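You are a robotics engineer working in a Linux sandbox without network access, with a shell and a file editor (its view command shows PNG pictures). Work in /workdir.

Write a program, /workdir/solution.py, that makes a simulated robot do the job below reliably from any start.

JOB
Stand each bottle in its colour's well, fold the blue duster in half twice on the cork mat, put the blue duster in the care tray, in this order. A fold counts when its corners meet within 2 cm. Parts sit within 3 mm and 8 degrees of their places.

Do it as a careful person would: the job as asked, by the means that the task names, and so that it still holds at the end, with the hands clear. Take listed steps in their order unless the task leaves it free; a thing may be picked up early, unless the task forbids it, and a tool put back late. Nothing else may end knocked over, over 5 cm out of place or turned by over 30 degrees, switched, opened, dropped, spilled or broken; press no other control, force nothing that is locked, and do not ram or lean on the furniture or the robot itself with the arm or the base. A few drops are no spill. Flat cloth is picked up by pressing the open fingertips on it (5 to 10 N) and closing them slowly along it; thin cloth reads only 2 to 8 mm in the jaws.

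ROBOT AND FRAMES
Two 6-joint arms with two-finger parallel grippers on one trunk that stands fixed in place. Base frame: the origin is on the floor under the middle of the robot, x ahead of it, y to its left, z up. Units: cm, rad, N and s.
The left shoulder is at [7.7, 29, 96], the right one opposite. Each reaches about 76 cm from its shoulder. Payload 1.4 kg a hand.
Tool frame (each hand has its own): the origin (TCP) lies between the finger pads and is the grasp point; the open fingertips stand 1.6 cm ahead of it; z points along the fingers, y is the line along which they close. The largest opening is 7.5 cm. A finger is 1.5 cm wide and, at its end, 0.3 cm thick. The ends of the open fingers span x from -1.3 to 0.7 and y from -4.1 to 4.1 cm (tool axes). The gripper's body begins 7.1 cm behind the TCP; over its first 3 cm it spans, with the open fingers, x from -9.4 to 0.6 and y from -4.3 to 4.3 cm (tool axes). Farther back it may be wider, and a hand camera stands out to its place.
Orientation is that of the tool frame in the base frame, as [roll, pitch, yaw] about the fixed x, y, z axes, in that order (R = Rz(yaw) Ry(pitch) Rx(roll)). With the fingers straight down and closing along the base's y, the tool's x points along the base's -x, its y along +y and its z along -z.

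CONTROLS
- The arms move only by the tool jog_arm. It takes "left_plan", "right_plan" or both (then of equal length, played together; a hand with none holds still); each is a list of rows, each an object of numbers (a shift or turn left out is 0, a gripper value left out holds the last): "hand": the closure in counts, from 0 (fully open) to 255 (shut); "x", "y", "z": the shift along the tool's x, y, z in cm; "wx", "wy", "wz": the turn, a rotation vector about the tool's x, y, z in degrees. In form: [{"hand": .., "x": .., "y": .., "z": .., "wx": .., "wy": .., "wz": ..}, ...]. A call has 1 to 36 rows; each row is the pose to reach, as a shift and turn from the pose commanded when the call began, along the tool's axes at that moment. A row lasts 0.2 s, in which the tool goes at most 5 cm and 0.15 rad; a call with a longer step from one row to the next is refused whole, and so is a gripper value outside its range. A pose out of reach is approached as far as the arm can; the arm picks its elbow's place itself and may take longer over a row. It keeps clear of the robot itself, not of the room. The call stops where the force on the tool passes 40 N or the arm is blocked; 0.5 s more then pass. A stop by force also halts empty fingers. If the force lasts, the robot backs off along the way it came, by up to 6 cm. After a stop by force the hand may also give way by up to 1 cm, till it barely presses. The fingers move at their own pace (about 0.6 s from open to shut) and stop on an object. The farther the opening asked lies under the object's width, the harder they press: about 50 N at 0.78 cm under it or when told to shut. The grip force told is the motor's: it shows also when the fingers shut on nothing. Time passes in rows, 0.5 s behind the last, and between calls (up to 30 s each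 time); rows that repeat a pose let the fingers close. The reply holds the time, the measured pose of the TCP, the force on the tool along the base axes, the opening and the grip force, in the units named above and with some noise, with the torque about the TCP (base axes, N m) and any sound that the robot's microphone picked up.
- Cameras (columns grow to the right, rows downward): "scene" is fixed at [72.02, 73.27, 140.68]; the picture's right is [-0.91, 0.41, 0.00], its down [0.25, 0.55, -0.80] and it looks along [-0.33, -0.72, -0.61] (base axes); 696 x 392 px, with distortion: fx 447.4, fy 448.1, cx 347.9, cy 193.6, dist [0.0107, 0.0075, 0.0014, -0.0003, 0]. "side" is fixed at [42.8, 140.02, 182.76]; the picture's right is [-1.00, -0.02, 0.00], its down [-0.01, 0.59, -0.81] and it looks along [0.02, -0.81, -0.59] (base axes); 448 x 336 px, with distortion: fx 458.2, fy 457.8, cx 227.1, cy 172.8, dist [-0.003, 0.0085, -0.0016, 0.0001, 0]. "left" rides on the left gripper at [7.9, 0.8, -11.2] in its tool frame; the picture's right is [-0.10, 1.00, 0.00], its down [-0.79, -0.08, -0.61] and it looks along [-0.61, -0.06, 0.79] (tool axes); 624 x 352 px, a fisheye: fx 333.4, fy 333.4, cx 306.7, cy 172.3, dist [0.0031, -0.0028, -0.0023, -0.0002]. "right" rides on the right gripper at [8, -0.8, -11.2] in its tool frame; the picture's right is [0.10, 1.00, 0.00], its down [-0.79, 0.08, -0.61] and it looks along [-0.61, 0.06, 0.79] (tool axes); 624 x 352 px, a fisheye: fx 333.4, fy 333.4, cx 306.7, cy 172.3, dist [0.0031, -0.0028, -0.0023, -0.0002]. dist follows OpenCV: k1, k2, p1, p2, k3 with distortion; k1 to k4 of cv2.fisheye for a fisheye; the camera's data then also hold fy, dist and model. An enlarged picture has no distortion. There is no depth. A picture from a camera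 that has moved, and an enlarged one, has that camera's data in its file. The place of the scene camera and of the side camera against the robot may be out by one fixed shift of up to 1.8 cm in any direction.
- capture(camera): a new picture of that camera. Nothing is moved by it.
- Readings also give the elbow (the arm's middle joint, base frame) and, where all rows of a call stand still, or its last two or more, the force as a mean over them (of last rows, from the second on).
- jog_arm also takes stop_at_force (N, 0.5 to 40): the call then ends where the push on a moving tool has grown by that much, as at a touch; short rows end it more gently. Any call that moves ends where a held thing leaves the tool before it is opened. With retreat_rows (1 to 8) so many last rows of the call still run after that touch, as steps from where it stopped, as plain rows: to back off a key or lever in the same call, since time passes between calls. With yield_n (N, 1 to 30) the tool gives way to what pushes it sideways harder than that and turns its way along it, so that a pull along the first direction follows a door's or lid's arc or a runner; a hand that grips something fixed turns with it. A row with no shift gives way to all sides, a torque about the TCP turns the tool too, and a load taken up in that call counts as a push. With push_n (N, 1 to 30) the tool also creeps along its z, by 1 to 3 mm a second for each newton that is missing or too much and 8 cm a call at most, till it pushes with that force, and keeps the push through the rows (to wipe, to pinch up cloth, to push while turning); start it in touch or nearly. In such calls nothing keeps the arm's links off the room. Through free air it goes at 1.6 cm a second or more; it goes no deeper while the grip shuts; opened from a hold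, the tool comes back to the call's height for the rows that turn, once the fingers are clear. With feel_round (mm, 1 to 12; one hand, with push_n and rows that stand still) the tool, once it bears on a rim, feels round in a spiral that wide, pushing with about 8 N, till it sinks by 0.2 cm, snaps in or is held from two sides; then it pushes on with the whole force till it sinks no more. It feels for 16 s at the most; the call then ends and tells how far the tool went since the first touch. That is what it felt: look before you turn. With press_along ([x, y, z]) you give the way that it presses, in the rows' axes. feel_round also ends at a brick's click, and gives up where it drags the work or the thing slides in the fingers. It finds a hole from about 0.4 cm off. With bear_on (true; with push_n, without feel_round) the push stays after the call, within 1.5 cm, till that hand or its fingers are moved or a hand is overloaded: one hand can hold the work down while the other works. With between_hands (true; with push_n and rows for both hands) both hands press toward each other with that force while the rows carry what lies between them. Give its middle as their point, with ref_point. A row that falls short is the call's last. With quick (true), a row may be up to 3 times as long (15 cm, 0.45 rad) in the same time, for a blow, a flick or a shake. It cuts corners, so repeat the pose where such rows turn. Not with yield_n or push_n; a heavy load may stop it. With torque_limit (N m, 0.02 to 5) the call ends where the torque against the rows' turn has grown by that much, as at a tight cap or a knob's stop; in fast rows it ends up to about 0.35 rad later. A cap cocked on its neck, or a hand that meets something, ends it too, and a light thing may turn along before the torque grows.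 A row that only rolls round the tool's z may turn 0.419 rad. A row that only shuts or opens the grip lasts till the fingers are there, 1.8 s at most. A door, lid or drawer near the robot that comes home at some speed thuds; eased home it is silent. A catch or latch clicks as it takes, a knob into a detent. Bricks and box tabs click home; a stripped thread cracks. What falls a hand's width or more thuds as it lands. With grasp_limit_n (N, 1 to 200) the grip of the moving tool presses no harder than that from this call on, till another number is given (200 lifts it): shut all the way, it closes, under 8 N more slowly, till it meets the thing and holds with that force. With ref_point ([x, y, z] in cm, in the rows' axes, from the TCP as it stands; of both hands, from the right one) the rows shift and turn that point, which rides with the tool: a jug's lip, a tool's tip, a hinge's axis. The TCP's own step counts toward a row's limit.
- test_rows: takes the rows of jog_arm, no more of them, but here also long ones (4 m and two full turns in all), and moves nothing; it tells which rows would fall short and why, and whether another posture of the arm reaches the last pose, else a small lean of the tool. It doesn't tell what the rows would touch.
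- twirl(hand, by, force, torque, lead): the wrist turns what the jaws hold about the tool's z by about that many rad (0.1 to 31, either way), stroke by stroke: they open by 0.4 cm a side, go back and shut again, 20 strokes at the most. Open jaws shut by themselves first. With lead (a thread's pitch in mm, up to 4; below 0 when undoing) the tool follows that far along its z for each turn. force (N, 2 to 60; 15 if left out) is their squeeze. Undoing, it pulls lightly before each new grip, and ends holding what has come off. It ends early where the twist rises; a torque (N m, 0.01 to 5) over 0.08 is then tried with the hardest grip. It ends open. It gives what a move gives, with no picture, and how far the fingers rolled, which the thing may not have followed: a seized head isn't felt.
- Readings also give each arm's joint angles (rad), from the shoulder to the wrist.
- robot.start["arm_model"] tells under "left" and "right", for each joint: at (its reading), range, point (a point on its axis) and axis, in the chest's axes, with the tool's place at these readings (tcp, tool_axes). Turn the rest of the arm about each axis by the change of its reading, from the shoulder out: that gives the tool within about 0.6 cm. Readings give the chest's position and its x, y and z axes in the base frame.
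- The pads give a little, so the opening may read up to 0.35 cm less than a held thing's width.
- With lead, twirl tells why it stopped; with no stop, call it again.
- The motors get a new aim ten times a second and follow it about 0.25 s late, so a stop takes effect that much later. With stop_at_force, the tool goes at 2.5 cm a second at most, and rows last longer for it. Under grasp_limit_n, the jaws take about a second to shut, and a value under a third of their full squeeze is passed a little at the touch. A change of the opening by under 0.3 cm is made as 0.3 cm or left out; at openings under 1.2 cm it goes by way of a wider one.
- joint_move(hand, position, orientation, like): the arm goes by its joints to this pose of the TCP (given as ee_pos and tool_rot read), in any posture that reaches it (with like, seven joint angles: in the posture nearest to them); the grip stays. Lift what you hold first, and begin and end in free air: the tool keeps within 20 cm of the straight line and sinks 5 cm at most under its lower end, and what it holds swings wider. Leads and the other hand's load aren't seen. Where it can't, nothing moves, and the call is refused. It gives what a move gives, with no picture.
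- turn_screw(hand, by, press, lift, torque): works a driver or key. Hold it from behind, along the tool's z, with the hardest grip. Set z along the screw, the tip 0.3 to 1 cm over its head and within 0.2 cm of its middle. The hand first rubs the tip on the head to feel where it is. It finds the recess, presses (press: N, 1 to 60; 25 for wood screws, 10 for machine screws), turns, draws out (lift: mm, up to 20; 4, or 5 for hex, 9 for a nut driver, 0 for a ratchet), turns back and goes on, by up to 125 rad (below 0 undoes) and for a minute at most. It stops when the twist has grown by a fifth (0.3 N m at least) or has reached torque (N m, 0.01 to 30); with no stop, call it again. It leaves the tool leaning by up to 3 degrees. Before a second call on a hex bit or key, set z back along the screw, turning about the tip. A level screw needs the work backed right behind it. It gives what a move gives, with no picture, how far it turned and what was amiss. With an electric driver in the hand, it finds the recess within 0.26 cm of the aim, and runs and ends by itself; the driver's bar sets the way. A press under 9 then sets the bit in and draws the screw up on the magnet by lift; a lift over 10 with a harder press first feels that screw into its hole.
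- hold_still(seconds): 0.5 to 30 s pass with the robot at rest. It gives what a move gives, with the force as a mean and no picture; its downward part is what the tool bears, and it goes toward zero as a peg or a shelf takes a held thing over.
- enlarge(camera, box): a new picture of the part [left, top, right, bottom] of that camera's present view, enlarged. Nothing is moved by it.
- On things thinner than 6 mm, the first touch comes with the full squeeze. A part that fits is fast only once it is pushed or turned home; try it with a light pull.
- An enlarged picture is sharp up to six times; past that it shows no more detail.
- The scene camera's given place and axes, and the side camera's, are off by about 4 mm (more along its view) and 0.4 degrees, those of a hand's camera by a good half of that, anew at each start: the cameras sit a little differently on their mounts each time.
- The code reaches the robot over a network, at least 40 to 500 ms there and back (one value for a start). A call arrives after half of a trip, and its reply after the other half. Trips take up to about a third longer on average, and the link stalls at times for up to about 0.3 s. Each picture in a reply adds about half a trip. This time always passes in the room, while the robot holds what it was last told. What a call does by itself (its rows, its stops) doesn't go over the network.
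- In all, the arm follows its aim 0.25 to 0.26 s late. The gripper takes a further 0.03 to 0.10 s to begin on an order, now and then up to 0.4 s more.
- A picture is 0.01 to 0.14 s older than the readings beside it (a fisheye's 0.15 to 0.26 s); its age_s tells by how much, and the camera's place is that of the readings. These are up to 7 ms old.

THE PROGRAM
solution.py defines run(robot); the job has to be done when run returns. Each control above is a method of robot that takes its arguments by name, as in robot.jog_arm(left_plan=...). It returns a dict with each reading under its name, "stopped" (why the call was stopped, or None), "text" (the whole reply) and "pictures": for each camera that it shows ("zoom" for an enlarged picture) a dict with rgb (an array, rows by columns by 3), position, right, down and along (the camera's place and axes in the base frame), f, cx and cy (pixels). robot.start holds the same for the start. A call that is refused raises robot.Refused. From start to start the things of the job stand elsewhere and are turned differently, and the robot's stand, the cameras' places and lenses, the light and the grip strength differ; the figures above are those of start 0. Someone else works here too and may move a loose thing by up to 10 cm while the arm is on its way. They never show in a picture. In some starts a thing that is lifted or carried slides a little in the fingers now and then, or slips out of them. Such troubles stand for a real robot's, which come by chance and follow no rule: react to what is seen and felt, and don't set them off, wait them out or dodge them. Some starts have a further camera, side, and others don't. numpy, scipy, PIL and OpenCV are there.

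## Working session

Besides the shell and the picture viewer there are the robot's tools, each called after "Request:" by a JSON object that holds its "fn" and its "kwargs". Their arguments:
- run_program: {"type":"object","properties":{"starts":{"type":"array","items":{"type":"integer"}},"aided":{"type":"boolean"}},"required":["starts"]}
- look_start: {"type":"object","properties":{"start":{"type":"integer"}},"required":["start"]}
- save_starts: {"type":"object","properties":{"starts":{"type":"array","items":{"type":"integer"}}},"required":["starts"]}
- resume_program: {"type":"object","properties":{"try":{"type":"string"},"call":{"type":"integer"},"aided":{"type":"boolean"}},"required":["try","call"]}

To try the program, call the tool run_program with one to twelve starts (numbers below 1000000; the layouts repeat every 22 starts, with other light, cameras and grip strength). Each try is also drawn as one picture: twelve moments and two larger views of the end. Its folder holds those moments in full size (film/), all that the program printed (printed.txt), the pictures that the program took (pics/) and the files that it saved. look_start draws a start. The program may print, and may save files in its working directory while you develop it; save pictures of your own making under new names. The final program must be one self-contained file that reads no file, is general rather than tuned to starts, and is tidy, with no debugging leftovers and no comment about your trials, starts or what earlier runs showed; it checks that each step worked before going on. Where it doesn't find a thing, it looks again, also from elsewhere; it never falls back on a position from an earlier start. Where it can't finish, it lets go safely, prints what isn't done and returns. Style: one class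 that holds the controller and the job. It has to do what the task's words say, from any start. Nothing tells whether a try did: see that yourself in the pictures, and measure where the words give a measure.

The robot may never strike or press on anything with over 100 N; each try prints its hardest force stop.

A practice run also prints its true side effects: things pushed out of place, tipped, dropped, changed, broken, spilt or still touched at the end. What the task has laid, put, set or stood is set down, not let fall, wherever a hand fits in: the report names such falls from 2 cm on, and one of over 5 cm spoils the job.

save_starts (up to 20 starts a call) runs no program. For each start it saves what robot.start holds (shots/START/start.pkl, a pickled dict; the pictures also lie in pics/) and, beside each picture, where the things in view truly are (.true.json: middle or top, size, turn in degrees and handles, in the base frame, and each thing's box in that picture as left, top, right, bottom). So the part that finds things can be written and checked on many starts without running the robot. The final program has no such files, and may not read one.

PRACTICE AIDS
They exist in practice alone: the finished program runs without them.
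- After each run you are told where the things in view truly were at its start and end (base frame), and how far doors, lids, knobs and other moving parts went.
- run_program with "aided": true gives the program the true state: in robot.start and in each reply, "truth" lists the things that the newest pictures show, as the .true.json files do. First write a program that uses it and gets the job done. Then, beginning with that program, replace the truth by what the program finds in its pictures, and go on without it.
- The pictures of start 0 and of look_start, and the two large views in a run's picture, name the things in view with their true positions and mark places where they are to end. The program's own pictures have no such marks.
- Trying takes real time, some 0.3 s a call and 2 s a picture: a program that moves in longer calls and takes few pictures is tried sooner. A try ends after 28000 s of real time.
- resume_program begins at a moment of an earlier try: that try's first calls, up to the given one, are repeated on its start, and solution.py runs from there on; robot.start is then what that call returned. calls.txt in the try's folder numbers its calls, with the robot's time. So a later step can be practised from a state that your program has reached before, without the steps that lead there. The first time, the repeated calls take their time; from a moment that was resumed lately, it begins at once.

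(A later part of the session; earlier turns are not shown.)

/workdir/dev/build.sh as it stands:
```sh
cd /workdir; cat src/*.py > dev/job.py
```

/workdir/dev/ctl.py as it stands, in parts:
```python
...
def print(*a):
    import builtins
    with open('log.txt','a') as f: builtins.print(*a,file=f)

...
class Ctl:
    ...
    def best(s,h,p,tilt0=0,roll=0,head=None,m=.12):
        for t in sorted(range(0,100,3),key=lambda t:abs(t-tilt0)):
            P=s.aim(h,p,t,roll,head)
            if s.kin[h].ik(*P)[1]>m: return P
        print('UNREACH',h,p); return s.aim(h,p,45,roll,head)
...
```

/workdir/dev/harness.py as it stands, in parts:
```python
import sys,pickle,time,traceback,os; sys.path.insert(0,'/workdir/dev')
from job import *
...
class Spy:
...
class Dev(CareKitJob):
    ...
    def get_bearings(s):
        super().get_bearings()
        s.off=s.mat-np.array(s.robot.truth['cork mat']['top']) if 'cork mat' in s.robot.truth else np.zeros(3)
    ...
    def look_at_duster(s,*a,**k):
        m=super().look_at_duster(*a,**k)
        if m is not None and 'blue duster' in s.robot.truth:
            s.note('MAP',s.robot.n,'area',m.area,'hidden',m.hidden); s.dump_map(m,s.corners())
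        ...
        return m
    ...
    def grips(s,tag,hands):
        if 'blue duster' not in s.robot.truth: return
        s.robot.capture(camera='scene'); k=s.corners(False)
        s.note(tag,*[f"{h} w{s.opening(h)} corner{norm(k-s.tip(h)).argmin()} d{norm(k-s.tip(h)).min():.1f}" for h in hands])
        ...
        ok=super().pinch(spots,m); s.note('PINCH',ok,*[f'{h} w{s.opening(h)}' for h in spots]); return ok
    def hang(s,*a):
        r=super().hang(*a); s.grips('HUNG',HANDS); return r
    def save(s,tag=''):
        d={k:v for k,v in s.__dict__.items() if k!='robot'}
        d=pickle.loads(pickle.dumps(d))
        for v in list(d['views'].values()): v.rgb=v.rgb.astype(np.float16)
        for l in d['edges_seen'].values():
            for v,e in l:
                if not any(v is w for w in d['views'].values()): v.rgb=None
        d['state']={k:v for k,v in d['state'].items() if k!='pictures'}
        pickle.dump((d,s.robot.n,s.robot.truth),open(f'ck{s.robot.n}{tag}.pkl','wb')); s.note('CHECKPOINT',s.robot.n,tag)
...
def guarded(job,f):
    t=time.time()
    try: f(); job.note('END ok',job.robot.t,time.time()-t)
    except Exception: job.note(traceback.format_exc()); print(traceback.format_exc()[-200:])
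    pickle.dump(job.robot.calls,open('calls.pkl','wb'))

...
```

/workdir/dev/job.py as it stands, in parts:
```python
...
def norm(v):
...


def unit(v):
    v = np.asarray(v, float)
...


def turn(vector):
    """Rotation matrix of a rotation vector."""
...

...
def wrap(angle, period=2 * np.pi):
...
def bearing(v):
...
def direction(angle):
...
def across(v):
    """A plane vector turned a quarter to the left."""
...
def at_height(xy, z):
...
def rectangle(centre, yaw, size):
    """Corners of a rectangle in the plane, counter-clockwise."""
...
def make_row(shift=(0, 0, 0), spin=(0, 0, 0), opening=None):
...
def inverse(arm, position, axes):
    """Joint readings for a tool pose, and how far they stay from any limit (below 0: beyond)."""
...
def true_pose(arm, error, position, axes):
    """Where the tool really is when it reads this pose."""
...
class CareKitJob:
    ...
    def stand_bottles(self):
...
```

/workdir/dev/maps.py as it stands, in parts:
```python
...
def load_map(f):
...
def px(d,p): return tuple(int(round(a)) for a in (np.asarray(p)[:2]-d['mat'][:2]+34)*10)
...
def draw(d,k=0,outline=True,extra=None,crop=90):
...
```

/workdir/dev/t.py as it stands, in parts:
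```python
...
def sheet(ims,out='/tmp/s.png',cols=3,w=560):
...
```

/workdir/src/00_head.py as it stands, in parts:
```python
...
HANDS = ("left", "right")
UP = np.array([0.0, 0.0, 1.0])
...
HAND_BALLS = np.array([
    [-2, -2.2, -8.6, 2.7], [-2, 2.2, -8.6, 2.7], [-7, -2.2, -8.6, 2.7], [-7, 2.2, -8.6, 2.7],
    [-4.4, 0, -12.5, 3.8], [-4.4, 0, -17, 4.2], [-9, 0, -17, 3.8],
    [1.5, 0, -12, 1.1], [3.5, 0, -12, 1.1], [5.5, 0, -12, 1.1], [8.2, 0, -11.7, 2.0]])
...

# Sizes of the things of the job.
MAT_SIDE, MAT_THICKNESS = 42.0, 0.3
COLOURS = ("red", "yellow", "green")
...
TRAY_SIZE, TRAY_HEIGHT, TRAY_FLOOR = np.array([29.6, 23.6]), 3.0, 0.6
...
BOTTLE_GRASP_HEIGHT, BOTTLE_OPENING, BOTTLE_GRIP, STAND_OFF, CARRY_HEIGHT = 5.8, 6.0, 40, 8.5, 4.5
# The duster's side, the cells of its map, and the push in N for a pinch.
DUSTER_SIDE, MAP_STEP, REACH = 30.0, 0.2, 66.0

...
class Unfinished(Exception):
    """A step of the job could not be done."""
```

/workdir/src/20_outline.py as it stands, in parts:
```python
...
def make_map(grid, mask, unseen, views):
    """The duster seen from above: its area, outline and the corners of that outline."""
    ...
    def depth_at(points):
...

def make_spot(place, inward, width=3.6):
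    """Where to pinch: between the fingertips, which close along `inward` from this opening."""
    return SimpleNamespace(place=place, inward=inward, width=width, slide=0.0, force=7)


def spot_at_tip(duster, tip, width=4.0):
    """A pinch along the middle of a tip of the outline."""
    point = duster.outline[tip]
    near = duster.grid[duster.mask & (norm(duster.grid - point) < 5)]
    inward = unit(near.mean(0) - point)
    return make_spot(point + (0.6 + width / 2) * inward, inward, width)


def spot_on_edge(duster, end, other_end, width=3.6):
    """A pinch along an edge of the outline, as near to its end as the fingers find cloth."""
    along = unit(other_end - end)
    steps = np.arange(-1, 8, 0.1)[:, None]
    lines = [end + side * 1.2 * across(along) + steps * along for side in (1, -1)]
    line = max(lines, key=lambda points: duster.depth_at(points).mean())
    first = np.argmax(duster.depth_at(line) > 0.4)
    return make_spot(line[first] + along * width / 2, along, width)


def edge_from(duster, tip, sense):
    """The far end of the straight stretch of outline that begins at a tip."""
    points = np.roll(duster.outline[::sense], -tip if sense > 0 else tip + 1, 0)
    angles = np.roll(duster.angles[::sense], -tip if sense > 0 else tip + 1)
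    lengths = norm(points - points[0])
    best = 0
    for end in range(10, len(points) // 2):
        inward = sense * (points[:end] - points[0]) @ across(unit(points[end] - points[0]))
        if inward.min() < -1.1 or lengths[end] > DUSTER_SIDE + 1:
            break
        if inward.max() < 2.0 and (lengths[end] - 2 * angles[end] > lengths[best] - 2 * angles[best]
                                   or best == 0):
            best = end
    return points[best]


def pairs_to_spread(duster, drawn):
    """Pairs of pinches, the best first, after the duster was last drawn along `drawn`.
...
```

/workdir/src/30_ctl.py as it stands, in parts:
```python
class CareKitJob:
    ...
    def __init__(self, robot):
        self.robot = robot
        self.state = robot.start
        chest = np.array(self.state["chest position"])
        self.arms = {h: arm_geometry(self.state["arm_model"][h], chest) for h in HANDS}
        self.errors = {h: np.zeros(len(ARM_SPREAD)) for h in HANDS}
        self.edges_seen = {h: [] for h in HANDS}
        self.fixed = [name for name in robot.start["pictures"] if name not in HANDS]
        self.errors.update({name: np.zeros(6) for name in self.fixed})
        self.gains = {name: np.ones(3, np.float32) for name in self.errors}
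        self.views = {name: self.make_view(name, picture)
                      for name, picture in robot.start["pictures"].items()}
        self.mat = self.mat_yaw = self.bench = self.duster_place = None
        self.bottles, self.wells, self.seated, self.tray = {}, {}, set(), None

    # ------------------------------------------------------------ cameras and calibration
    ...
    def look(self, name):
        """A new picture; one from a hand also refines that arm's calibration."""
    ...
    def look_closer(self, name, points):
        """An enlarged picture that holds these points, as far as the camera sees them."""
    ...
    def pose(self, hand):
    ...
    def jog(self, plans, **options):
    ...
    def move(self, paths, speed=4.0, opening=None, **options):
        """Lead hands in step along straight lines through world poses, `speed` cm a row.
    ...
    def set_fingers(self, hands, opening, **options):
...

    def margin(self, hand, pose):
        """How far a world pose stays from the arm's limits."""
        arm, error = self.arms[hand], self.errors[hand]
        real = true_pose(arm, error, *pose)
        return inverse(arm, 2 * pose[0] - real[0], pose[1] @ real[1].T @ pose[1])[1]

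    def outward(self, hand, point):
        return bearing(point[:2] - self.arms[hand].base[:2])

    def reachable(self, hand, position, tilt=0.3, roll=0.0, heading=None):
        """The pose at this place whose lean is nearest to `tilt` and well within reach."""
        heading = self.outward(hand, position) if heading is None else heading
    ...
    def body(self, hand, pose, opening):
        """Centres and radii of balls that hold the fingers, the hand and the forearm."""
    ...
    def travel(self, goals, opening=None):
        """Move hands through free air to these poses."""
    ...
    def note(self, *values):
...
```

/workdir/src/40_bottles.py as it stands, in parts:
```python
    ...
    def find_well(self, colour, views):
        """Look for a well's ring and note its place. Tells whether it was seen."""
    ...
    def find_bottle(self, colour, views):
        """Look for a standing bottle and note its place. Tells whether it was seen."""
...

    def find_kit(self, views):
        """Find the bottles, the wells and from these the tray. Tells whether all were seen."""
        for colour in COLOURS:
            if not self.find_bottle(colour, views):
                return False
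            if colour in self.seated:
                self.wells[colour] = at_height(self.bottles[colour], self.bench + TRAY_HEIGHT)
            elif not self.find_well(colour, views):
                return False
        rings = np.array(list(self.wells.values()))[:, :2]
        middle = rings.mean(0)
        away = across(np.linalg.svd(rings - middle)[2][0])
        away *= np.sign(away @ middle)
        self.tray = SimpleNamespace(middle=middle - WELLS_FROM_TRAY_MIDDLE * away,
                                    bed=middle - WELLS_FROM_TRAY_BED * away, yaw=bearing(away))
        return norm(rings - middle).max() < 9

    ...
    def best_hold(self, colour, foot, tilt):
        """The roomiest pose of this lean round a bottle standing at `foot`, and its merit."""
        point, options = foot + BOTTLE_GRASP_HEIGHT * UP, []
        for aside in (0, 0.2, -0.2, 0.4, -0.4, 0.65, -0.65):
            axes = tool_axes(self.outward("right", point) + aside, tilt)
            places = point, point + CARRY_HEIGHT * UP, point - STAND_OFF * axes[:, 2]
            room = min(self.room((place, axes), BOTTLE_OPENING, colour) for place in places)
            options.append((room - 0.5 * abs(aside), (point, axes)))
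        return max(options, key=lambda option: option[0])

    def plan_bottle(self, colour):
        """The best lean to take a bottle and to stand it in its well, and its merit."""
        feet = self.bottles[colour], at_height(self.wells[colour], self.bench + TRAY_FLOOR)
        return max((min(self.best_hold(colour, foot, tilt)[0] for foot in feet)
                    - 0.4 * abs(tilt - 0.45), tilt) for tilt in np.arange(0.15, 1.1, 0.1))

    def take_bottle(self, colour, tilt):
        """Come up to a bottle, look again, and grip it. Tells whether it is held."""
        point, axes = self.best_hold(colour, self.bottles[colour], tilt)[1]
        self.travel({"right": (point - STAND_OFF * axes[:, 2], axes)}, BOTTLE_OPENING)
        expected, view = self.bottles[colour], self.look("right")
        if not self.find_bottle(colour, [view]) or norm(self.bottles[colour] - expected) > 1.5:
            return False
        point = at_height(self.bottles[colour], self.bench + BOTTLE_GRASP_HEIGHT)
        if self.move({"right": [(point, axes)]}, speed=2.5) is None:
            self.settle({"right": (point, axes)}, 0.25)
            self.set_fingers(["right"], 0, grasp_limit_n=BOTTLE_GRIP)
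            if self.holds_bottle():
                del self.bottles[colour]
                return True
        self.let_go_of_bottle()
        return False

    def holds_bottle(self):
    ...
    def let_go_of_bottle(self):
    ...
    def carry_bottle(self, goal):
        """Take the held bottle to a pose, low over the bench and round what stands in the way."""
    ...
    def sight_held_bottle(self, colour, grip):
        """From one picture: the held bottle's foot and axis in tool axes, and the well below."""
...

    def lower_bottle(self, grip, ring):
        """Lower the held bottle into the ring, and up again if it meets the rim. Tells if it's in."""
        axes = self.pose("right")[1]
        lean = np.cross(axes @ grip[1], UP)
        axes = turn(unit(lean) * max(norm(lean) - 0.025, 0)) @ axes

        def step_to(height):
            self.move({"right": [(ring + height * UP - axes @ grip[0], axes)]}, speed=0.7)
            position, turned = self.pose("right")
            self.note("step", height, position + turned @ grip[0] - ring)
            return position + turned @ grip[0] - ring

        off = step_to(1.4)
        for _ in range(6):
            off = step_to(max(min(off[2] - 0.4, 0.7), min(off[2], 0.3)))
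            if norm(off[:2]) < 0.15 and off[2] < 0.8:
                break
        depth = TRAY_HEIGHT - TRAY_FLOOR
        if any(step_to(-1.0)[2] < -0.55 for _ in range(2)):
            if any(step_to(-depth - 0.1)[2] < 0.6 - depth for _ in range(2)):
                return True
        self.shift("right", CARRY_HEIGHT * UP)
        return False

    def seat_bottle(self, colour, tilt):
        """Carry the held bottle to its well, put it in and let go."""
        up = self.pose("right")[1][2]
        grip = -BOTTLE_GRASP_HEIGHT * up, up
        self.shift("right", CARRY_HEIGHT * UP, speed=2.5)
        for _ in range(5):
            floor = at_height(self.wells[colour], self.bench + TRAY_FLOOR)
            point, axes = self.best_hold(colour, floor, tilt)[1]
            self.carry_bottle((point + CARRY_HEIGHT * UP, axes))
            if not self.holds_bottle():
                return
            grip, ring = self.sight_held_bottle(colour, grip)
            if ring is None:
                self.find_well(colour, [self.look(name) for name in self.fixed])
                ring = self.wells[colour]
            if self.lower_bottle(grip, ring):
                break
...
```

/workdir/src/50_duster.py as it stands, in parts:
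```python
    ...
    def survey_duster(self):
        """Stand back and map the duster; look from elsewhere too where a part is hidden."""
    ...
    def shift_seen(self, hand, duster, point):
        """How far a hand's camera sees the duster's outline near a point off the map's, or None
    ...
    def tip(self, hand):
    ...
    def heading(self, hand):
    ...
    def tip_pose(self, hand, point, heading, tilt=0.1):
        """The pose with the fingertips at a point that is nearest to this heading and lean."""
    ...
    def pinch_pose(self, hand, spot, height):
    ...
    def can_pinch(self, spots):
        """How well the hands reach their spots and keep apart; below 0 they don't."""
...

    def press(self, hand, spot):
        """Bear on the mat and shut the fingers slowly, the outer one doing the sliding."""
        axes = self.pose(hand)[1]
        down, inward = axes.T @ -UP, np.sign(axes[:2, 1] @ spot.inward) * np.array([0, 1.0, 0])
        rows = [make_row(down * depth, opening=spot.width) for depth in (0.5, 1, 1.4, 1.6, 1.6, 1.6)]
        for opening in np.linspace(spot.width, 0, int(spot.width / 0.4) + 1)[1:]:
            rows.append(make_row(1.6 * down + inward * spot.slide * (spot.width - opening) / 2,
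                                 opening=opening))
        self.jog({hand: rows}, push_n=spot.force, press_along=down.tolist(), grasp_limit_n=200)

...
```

View /tmp/s.png

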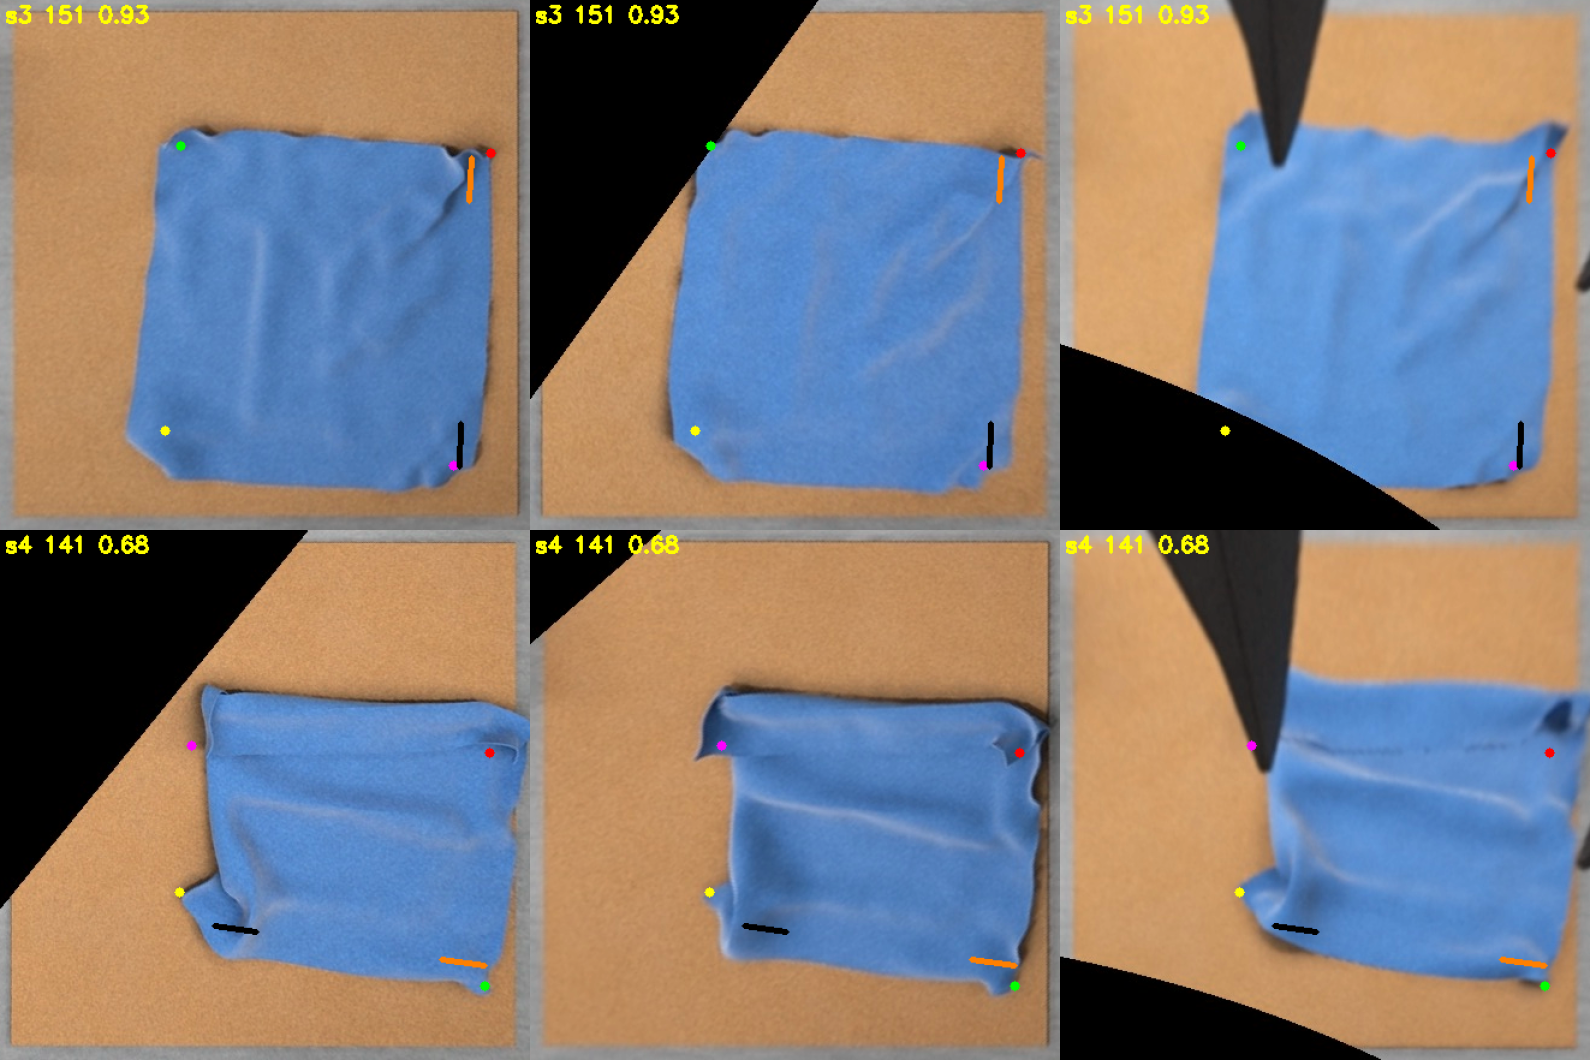

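```bash
cd /workdir; python - <<'E'
s=open('src/30_ctl.py').read()
old=s[s.index("    def margin(self, hand, pose):"):s.index("    def outward(self")]
new='''    def margin(self, hand, pose):
        """How far a world pose stays from the arm's limits and its camera from the robot's body."""
        arm, error = self.arms[hand], self.errors[hand]
        real = true_pose(arm, error, *pose)
        position, axes = 2 * pose[0] - real[0], pose[1] @ real[1].T @ pose[1]
        camera = position + axes @ HAND_BALLS[-1, :3] - arm.base
        shelf = max(camera[0] - SHELF_CORNER[0], camera[2] - SHELF_CORNER[1])
        column = max(norm(camera[:2]) - COLUMN_CORNER[0], camera[2] - COLUMN_CORNER[1])
        return min(inverse(arm, position, axes)[1], shelf / 8, column / 8)

'''
s=s.replace(old,new); open('src/30_ctl.py','w').write(s)
s=open('src/00_head.py').read()
s=s.replace('''# Sizes of the things''','''# How far out from a shoulder and how far up a hand camera meets the shelf and the arm's column.
SHELF_CORNER, COLUMN_CORNER = (12.0, -7.0), (8.0, 9.0)

# Sizes of the things''')
s=s.replace("DUSTER_SIDE, MAP_STEP, REACH = 30.0, 0.2, 66.0","DUSTER_SIDE, MAP_STEP, REACH = 29.7, 0.2, 67.0")
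open('src/00_head.py','w').write(s)

s=open('src/40_bottles.py').read()
s=s.replace("for aside in (0, 0.2, -0.2, 0.4, -0.4, 0.65, -0.65):","for aside in (0, 0.2, -0.2, 0.4, -0.4, 0.65, -0.65, 1.0, -1.0):")
s=s.replace("np.arange(0.15, 1.1, 0.1))","np.arange(0.05, 1.1, 0.1))")
old=s[s.index("    def find_kit(self, views):"):s.index("        rings = np.array(list(self.wells")]
new='''    def find_kit(self, views, held=None):
        """Find the bottles, the wells and from these the tray. Tells whether all were seen."""
        for colour in COLOURS:
            if colour != held and not self.find_bottle(colour, views):
                return False
            if colour in self.seated:
                self.wells[colour] = at_height(self.bottles[colour], self.bench + TRAY_HEIGHT)
            elif not self.find_well(colour, views):
                return False
'''
s=s.replace(old,new)
old=s[s.index("    def lower_bottle"):s.index("        self.let_go_of_bottle()\n        foot, axis, share")]
new='''    def lower_bottle(self, grip, ring):
        """Lower the held bottle into the ring, and up again if it meets the rim. Tells if it's in."""
        axes = self.pose("right")[1]
        lean = np.cross(axes @ grip[1], UP)
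        axes = turn(unit(lean) * max(norm(lean) - 0.025, 0)) @ axes

        def step_to(height):
            self.move({"right": [(ring + height * UP - axes @ grip[0], axes)]}, speed=0.7)
            position, turned = self.pose("right")
            self.note("step", height, position + turned @ grip[0] - ring)
            return position + turned @ grip[0] - ring

        off = step_to(1.4)
        for _ in range(6):
            if norm(off[:2]) < 0.15 and off[2] < 0.8 or norm(off[:2]) > 1:
                break
            off = step_to(max(min(off[2] - 0.4, 0.7), min(off[2], 0.3)))
        depth = TRAY_HEIGHT - TRAY_FLOOR
        if norm(off[:2]) < 0.5 and any(step_to(-1.0)[2] < -0.55 for _ in range(2)):
            if any(step_to(-depth - 0.1)[2] < 0.6 - depth for _ in range(2)):
                return True
        self.shift("right", (1.8 - off[2] + depth) * UP)
        return False

    def bring_bottle(self, colour, tilt):
        """Carry the held bottle to the tray, look whether that is still there, then go on to hold
        it over its well. Tells whether it is still held."""
        for short in (12, 12, 0):
            floor = at_height(self.wells[colour], self.bench + TRAY_FLOOR)
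            point, axes = self.best_hold(colour, floor, tilt)[1]
            point = point + at_height(-short * direction(self.tray.yaw), CARRY_HEIGHT)
            if norm(point - self.pose("right")[0]) > 3:
                self.carry_bottle((point, axes))
                if not self.holds_bottle():
                    return False
                if short:
                    self.find_kit([self.look(name) for name in self.fixed], colour)
        return True

    def seat_bottle(self, colour, tilt):
        """Carry the held bottle to its well, put it in and let go."""
        up = self.pose("right")[1][2]
        grip = -BOTTLE_GRASP_HEIGHT * up, up
        self.shift("right", CARRY_HEIGHT * UP, speed=2.5)
        for _ in range(5):
            if not self.holds_bottle() or not self.bring_bottle(colour, tilt):
                return
            grip, ring = self.sight_held_bottle(colour, grip)
            if ring is not None and self.lower_bottle(grip, ring):
                break
        else:
            raise Unfinished(f"the {colour} bottle does not go into its well")
        floor = at_height(self.wells[colour], self.bench + TRAY_FLOOR)
'''
s=s.replace(old,new); open('src/40_bottles.py','w').write(s)

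s=open('src/20_outline.py').read()
old=s[s.index("def make_spot("):]
new='''def make_spot(place, inward, width=3.6):
    """Where to pinch: between the fingertips, which close along `inward` from this opening."""
    return SimpleNamespace(place=place, inward=inward, width=width, slide=0.8, force=7, corner=False)


def spot_at_tip(duster, tip, width=3.6):
    """A pinch along the middle of a tip of the outline."""
    point = duster.outline[tip]
    near = duster.grid[duster.mask & (norm(duster.grid - point) < 5)]
    inward = unit(near.mean(0) - point)
    return make_spot(point + (0.6 + width / 2) * inward, inward, width)


def spot_on_edge(duster, end, other_end, width=3.6):
    """A pinch along an edge of the outline, as near to its end as the fingers find cloth."""
    along = unit(other_end - end)
    steps = np.arange(-1, 8, 0.1)[:, None]
    lines = [end + side * 1.2 * across(along) + steps * along for side in (1, -1)]
    line = max(lines, key=lambda points: duster.depth_at(points).mean())
    first = np.argmax(duster.depth_at(line) > 0.4)
    return make_spot(line[first] + along * width / 2, along, width)


def is_edge(duster, first, second):
    """Whether the outline runs straight from one of its points to another."""
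    count = len(duster.outline)
    if (second - first) % count > count / 2:
        first, second = second, first
    points = np.roll(duster.outline, -first, 0)[:(second - first) % count + 1]
    inward = (points - points[0]) @ across(unit(points[-1] - points[0]))
    return inward.min() > -1.6 and inward.max() < 2.2 and norm(points[-1] - points[0]) < DUSTER_SIDE + 1.5


def corner_odds(duster, drawn, known):
    """For each tip of the outline, the odds that it is one of the duster's own corners.

    What trailed when it was last `drawn` out is a corner; so is what lies where one was let go."""
    points = duster.outline[duster.tips]
    odds = 0.4 * np.clip(2.5 - duster.angles[duster.tips], 0.1, 1)
    if drawn is not None:
        behind = points @ drawn - (duster.outline @ drawn).min()
        odds += 0.55 * np.clip(1.2 - behind / 9, 0, 1)
    for place in known:
        nearest = norm(points - place).argmin()
        odds[nearest] += 0.45 * (norm(points[nearest] - place) < 5)
    return odds.clip(0, 0.95)


def pairs_to_spread(duster, odds):
    """Pairs of pinches, those first that most likely take two corners of one edge."""
    pairs = []
    for pair in itertools.combinations(range(len(odds)), 2):
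        tips, chances = duster.tips[list(pair)], odds[list(pair)]
        ends = duster.outline[tips]
        span = norm(ends[1] - ends[0])
        if span > 14:
            edge = is_edge(duster, *tips)
            merit = (chances.sum() + 0.5 * chances.max() + min(span, 26) / 60
                     + 0.5 * edge * chances.max() * min(span / 26, 1) - 0.5 * (span > DUSTER_SIDE + 1.5))
            pairs.append((merit, tips, chances, edge))
    for _, tips, chances, edge in sorted(pairs, key=lambda pair: -pair[0]):
        ends = duster.outline[tips]
        spots = ([spot_on_edge(duster, *ends), spot_on_edge(duster, *ends[::-1])] if edge
                 else [spot_at_tip(duster, tip) for tip in tips])
        for spot, chance in zip(spots, chances):
            spot.corner = chance > 0.6
        yield spots


def square_corner(duster, tip):
    """The place of a flat, square corner at a tip of the outline, or None if it is blunt or askew."""
    points = np.roll(duster.outline, -tip, 0)
    lines = []
    for flank in (points[:60], points[:-60:-1]):
        flank = flank[abs(norm(flank - points[0]) - 5) < 3]
        if len(flank) < 10:
            return None
        along = np.linalg.svd(flank - flank.mean(0))[2][0]
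        lines.append((flank.mean(0), along * np.sign(along @ (flank[-1] - flank[0]))))
    (first, ahead), (second, behind) = lines
    if abs(ahead @ behind) > 0.35:
        return None
    corner = first + ahead * np.linalg.solve(np.c_[ahead, -behind], second - first)[0]
    return corner if norm(points - corner).min() < 0.9 else None


def clean_edges(duster):
    """Pairs of flat, square corners with a whole edge of the duster between them."""
    corners = {tip: square_corner(duster, tip) for tip in duster.tips}
    corners = {tip: corner for tip, corner in corners.items() if corner is not None}
    return [(corners[first], corners[second]) for first, second in itertools.combinations(corners, 2)
            if norm(corners[first] - corners[second]) > DUSTER_SIDE - 2.5 and is_edge(duster, first, second)]


'''
s=s.replace(old,new); open('src/20_outline.py','w').write(s)

s=open('src/50_duster.py').read()
old=s[s.index("    def press(self, hand, spot):"):]
new='''    def bear_and_slide(self, hand, first, last, inward, force):
        """Bear on the mat while the opening goes from `first` to `last` and the hand follows
        `inward` by as much as each finger does, so that the outer one does the sliding."""
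        axes = self.pose(hand)[1]
        down, inward = axes.T @ -UP, axes.T @ at_height(inward, 0)
        gap = self.tip(hand)[2] - self.mat[2] + 0.8
        rows = [make_row(down * gap * part, opening=first) for part in (0.4, 0.7, 1, 1, 1)]
        for opening in np.linspace(first, last, int(abs(last - first) / self.pinch_step) + 1)[1:]:
            rows.append(make_row(gap * down + inward * (first - opening) / 2, opening=opening))
        return self.jog({hand: rows}, push_n=force, press_along=down.tolist(), grasp_limit_n=200)

    pinch_step = 0.55

    def press(self, hand, spot):
        """Pinch up a ridge of cloth, and note which finger is the outer one."""
        closing = unit(self.pose(hand)[1][:2, 1])
        self.slides[hand] = spot.slide * np.sign(closing @ spot.inward)
        if self.bear_and_slide(hand, spot.width, 0, self.slides[hand] * closing, spot.force):
            self.bear_and_slide(hand, self.opening(hand), 0, self.slides[hand] * closing, spot.force)

    def pinch(self, spots, duster):
        """Pinch the duster at a spot for each hand. Tells whether all hold it."""
        widths = {hand: spot.width for hand, spot in spots.items()}
        self.travel({hand: self.pinch_pose(hand, spot, 7) for hand, spot in spots.items()},
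                    max(widths.values()))
        for hand, spot in spots.items():
            shift = self.shift_seen(hand, duster, spot.place)
            if shift is None:
                return False
            spot.place = spot.place + shift
        for height in (2.0, 0.9):
            self.move({hand: [self.pinch_pose(hand, spot, height)] for hand, spot in spots.items()},
                      speed=2.5)
        for hand, spot in spots.items():
            self.note("tip off", hand, self.tip(hand) - at_height(spot.place, self.mat[2]))
            self.press(hand, spot)
        self.set_fingers(spots, 0)
        self.move({hand: [(self.pose(hand)[0] + 4.5 * UP, self.pose(hand)[1])] for hand in spots},
                  speed=2)
        self.note("lifted", *[self.opening(hand) for hand in spots])
        if all(self.holds_duster(hand) for hand in spots):
            return True
        self.put_down(spots)
        return False

    def holds_duster(self, hand):
        return 0.06 < self.opening(hand) < 2.5

    def lead(self, ways, headings, speed=3.5, **options):
        """Lead fingertips in step along straight lines through points."""
        paths = {hand: [] for hand in ways}
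        last = {hand: self.tip(hand) for hand in ways}
        for points in zip(*ways.values()):
            count = int(max(norm(p - last[h]) for h, p in zip(ways, points)) / (2 * speed)) + 1
            for hand, point in zip(ways, points):
                paths[hand] += [self.tip_pose(hand, p, headings[hand])
                                for p in np.linspace(last[hand], point, count + 1)[1:]]
                last[hand] = point
        return self.move(paths, speed=speed, **options)

    def put_down(self, hands, smooth=False):
        """Set down what the hands hold where they are, open them and lift them clear.

        To `smooth` it, they bear on it as they open, and so wipe out the ridges they pinched."""
        headings = {hand: self.heading(hand) for hand in hands}
        if max(self.tip(hand)[2] for hand in hands) > self.mat[2] + 1.8:
            self.lead({h: [at_height(self.tip(h), self.mat[2] + 0.8)] for h in hands}, headings)
        for hand in hands if smooth else ():
            self.bear_and_slide(hand, 0, 4.5, self.slides[hand] * unit(self.pose(hand)[1][:2, 1]), 3)
        self.set_fingers(hands, 4.5)
        self.lead({hand: [self.tip(hand) + 7 * UP] for hand in hands}, headings)

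    def work_place(self):
        """The middle of the part of the mat where both hands reach the open duster best."""
        play = (MAT_SIDE - DUSTER_SIDE) / 2 - 1.5
        return np.clip([47.0, 0.0], self.mat[:2] - play, self.mat[:2] + play)

    def trail(self):
        """With one hand: hang the duster up, then draw it out over the mat toward the left."""
        hand = next(hand for hand in HANDS if self.holds_duster(hand))
        length, headings = 1.4 * DUSTER_SIDE, {hand: self.heading(hand)}
        end = np.array([self.work_place()[0] - 4, self.mat[1] + 17, self.mat[2]])
        top = end + [0, -length, length]
        self.lead({hand: [(self.tip(hand) + top) / 2 + 10 * UP, top]}, headings)
        self.state = self.robot.hold_still(seconds=0.5)
        self.lead({hand: [top + [0, 9, -7], end + [0, -4, 3], end + 0.8 * UP]}, headings)
        self.put_down([hand])
        return {hand: end[:2]}

    def hang(self):
        """With both hands: lift the duster clear, square it to the robot and pull it taut.

        Returns the hands' headings and the span between them."""
        left, right = self.tip("left"), self.tip("right")
        span, angle = norm(left - right), wrap(bearing(left - right) - np.pi / 2)
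        first = (left + right) / 2
        last = np.array([self.arms["left"].base[0] + 18, self.work_place()[1], self.mat[2] + DUSTER_SIDE + 3])
        headings = {hand: self.heading(hand) - angle for hand in HANDS}
        ways = {hand: [] for hand in HANDS}
        for part in (0.25, 0.5, 0.75, 1):
            middle = first + (last - first) * [part ** 2, part, np.sin(part * np.pi / 2)]
            half = at_height(direction(np.pi / 2 + angle * (1 - part)), 0) * span / 2
            ways["left"].append(middle + half)
            ways["right"].append(middle - half)
        self.lead(ways, headings)
        half = np.array([0, 0.7 * DUSTER_SIDE, 0])
        self.lead({"left": [last + half], "right": [last - half]}, headings, stop_at_force=6)
        return headings, norm(self.tip("left") - self.tip("right"))

    def draw_out(self, headings, span, far, height):
        """Lay the hanging duster out away from the robot, till the fingertips are at x = `far`."""
        ways = {}
        for hand, side in zip(HANDS, (1, -1)):
            top = np.array([self.tip(hand)[0], self.work_place()[1] + side * span / 2, self.tip(hand)[2]])
            end = np.array([far, top[1], self.mat[2] + height])
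            ways[hand] = [top + [8, 0, -5], end + [-5, 0, 2], end]
        self.lead(ways, headings)

    def spread(self):
        """With both hands: hang the duster up and lay it out. Returns where each hand let go."""
        headings, span = self.hang()
        place, base = self.work_place(), self.arms["right"].base
        far = base[0] + (REACH ** 2 - (place[1] - span / 2 - base[1]) ** 2) ** 0.5
        self.draw_out(headings, span - 0.7, min(far, place[0] + DUSTER_SIDE / 2), 0.8)
        places = {hand: self.tip(hand)[:2] for hand in HANDS if self.holds_duster(hand)}
        self.put_down(HANDS, self.smooth)
        return places

    smooth = True

    def best_hands(self, *spots):
        """Which hand should take which spot, or None if they can't."""
        options = [dict(zip(hands, spots)) for hands in itertools.permutations(HANDS, len(spots))]
        if len(spots) == 2:
            options = [o for o in options if unit(o["left"].place - o["right"].place)[1] > -0.45]
        merits = [self.can_pinch(option) for option in options]
        self.note("hands", [list(o) for o in options], merits)
        return options[np.argmax(merits)] if max(merits) > 0 else None

    def open_duster(self):
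        """Take the duster by its likeliest corners and lay it out, again and again till it lies
        open with a whole edge flat. Returns its map and the pinches at that edge's ends."""
        drawn, known = None, []
        for _ in range(self.rounds):
            duster = self.survey_duster()
            for ends in clean_edges(duster) if duster.area > 0.7 * DUSTER_SIDE ** 2 else ():
                spots = self.best_hands(spot_on_edge(duster, *ends), spot_on_edge(duster, *ends[::-1]))
                if spots and (spots["left"].place + spots["right"].place)[0] / 2 < duster.middle[0] - 7:
                    self.planned(duster, spots)
                    return duster, spots
            odds = corner_odds(duster, drawn, known)
            self.note("odds", odds, (duster.outline[duster.tips] - self.mat[:2]).round().tolist())
            spots = next(filter(None, (self.best_hands(*pair) for pair in
                                       itertools.islice(pairs_to_spread(duster, odds), 4))), None)
            if spots is None:
                spots = {"left": spot_at_tip(duster, duster.tips[odds.argmax()])}
                spots["left"].corner = odds.max() > 0.6
            self.planned(duster, spots)
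            if self.pinch(spots, duster):
                places = self.spread() if len(spots) == 2 else self.trail()
                drawn = np.array([1.0, 0.0] if len(spots) == 2 else [0.0, 1.0])
                known = [place for hand, place in places.items() if spots[hand].corner]
        raise Unfinished("the duster could not be laid open")

    rounds = 8

    def planned(self, duster, spots):
        pass

'''
s=s.replace(old,new); open('src/50_duster.py','w').write(s)
s=open('src/30_ctl.py').read()
s=s.replace("self.bottles, self.wells, self.seated, self.tray = {}, {}, set(), None","self.bottles, self.wells, self.seated, self.tray = {}, {}, set(), None\n        self.slides = {}")
open('src/30_ctl.py','w').write(s)

s=open('dev/harness.py').read()
old=s[s.index("    def hang(s,*a):"):s.index("    def save(s")]
new='''    def snap(s,name='scene',hands=HANDS,drop=36):
        p=np.array([s.tip(h) for h in hands]); s.look_closer(name,np.r_[p+[0,5,5],p+[0,-5,5],p+[0,5,-drop],p+[0,-5,-drop]])
    def hang(s,*a):
        r=super().hang(*a); s.snap(); s.grips('HUNG span %.1f'%r[1],HANDS); return r
'''
s=s.replace(old,new).replace("s.robot.capture(camera='scene'); k=s.corners(False)","k=s.corners(False)")
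s=s.replace("print(traceback.format_exc()[-200:])","print(traceback.format_exc()[-70:])")
open('dev/harness.py','w').write(s)
E
sh dev/build.sh; cd dev; cat > /tmp/chk.py <<'E'
from maps import *
fs=sorted(glob.glob('/workdir/runs/016*/map*.pkl')); ims=[]
for f in fs[::2]:
    d=load_map(f); m=make_map(d['grid'],d['mask'],d['mask']&False,[])
    odds=corner_odds(m,np.array([1.,0]),[]); pr=next(pairs_to_spread(m,odds),None)
    d['spots']={} if pr is None else {'left':vars(pr[0]),'right':vars(pr[1])}
    def ex(d,im):
        for t,o in zip(m.tips,odds):
            cv2.circle(im,px(d,m.outline[t]),int(3+12*o),(0,255,255),1)
            c=square_corner(m,t)
            if c is not None: cv2.drawMarker(im,px(d,c),(255,0,0),0,20,2)
    ims.append(draw(d,0,extra=ex))
sheet(ims,cols=6,w=266)
E
cp /tmp/chk.py chk.py; python chk.py
```

```text
(no output)
```

View /tmp/s.png

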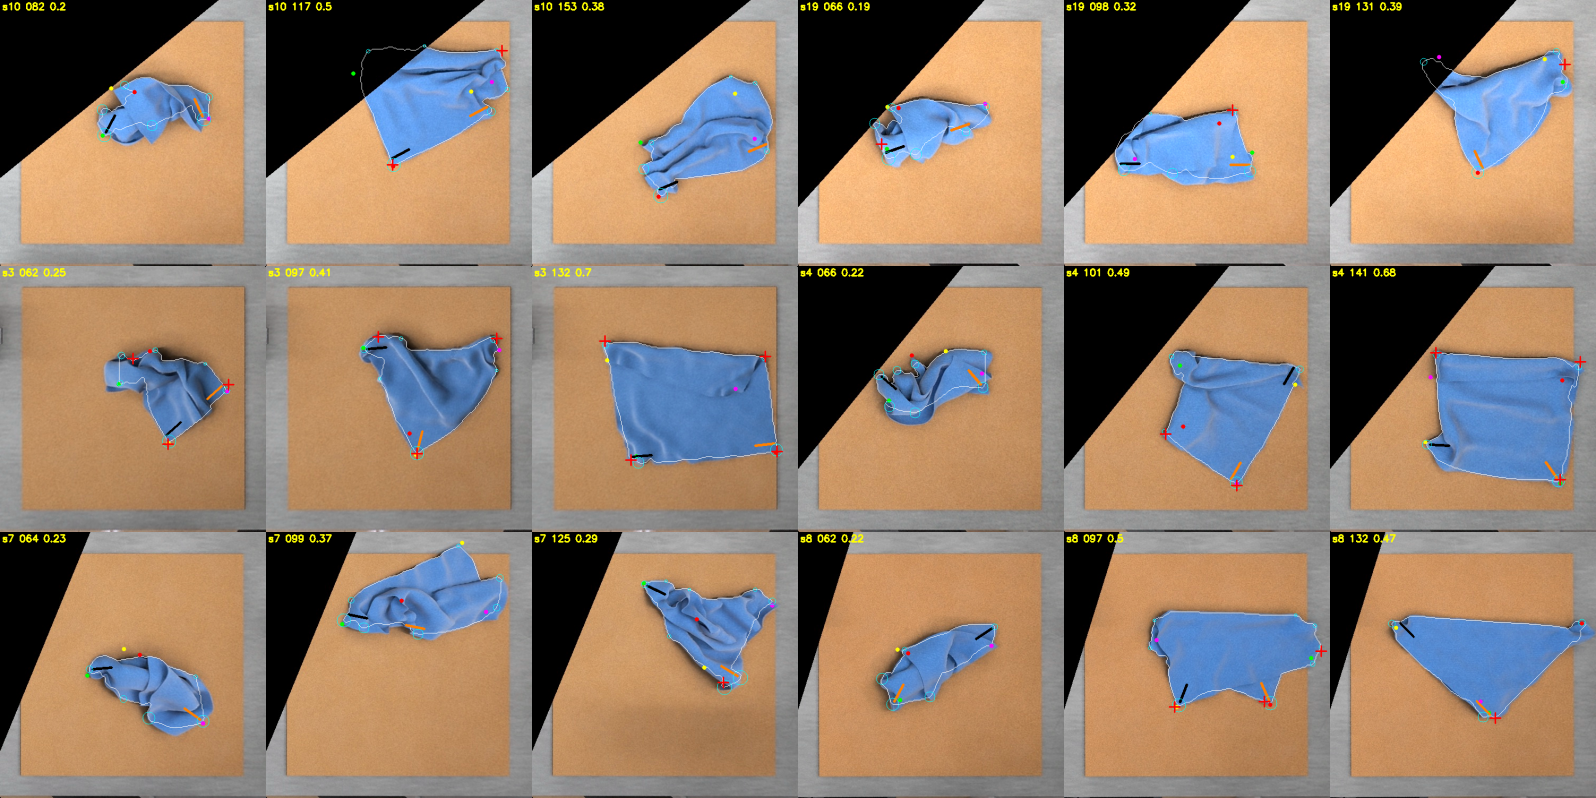

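```bash
cd /workdir; cat > src/60_fold.py <<'E'
    # ------------------------------------------------------------ folding

    def fold_once(self, duster, spots):
        """Hang the duster by the ends of an edge, lay it out, and bring that edge back onto the
        opposite one. Tells whether it came to that."""
        if not self.pinch(spots, duster):
            return False
        headings, span = self.hang()
        headings, place = dict.fromkeys(HANDS, 0.0), self.work_place()
        near, span = place[0] - DUSTER_SIDE / 2, span - 0.7
        self.draw_out(headings, span, near + DUSTER_SIDE - 3.5, 3)
        self.stage("drawn")
        ends = {hand: np.array([near + 1.2, place[1] + side * span / 2, self.mat[2]])
                for hand, side in zip(HANDS, (1, -1))}
        self.lead({hand: [end + [21, 0, 8], end + [14, 0, 10.5], end + [7, 0, 8], end + [3, 0, 4]]
                   for hand, end in ends.items()}, headings, speed=2.5)
        duster = self.look_at_duster(HANDS)
        points = duster.outline[duster.tips]
        corners = {}
        for hand, side in zip(HANDS, (1, -1)):
            tip = duster.tips[np.argmax(points @ [-1, side])]
            corner = square_corner(duster, tip)
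            self.note("under", hand, duster.outline[tip] - self.mat[:2], None if corner is None else corner - self.mat[:2])
            corners[hand] = duster.outline[tip] if corner is None else corner
        along, middle = unit(corners["left"] - corners["right"]), (corners["left"] + corners["right"]) / 2
        headings = dict.fromkeys(HANDS, bearing(-across(along)))
        for height in (2.2, 0.9):
            self.lead({hand: [at_height(middle + side * along * span / 2 - 1.2 * across(along), self.mat[2] + height)]
                       for hand, side in zip(HANDS, (1, -1))}, headings, speed=1.5)
        self.stage("placed")
        self.put_down(HANDS, smooth=True)
        return True

    def stage(self, name):
        pass

E
sh dev/build.sh
python - <<'E'
s=open('/workdir/dev/harness.py').read()
s=s.replace("    def save(s","""    def stage(s,name):
        s.look_closer('scene',at_height(rectangle(s.mat,0,MAT_SIDE),s.mat[2]))
        s.note('STAGE',name,s.robot.n,*[(s.tip(h)-s.mat).round(1) for h in HANDS])
        if 'blue duster' in s.robot.truth: s.corners()
    def save(s""",1)
s+='''
def start_no(): return int(os.getcwd().split('start')[-1].split('_')[0])
'''
open('/workdir/dev/harness.py','w').write(s)
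E
cat > solution.py <<'E'
import sys; sys.path.insert(0,'/workdir/dev')
from harness import *
def run(robot):
    j=Dev(Spy(robot)); st=start_no(); j.rounds=7
    def f():
        j.get_bearings(); j.stand_bottles(); j.save()
        for _ in range(2):
            duster,spots=j.open_duster(); j.save()
            if j.fold_once(duster,spots): break
        for r in range(3):
            m=j.survey_duster(); j.save()
            k=j.corners(False); order=np.argsort(-k[:,1]); spots={}; idx={}
            along=unit(k[order[:2],:2].mean(0)-k[order[2:],:2].mean(0)); e=-across(along)
            for h,side,ii,v in (('left',1,order[:2],(st+r)%5),('right',-1,order[2:],(st+r+2)%5)):
                N=k[ii[np.argmin(k[ii,2])],:2]; n=-side*along; u=unit(e+n)
                sp=[make_spot(N+1.2*e+2.2*n,n,3.6),make_spot(N+1.5*e+1.5*n,n,5),make_spot(N+2*u,u,6),make_spot(N+7*e+1.3*n,e,5),make_spot(N+7*e+1.5*n,n,5)][v]
                if v==3: sp.slide,sp.force=0,10
                spots[h]=sp; idx[h]=(ii,v)
            j.planned(m,spots)
            j.holds_duster=lambda h:True
            j.pinch(spots,m); del j.holds_duster
            hd={h:j.heading(h) for h in HANDS}
            j.lead({h:[j.tip(h)+4*UP] for h in HANDS},hd); j.stage('lifted'); k=j.corners(False)
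            for h in HANDS: j.note('EXP',h,'variant',idx[h][1],'w',j.opening(h),'z',k[idx[h][0],2]-j.mat[2],'gap',norm(np.diff(k[idx[h][0]],axis=0)))
            j.put_down(HANDS,True)
        j.survey_duster()
    guarded(j,f)
E
```

```text
(no output)
```

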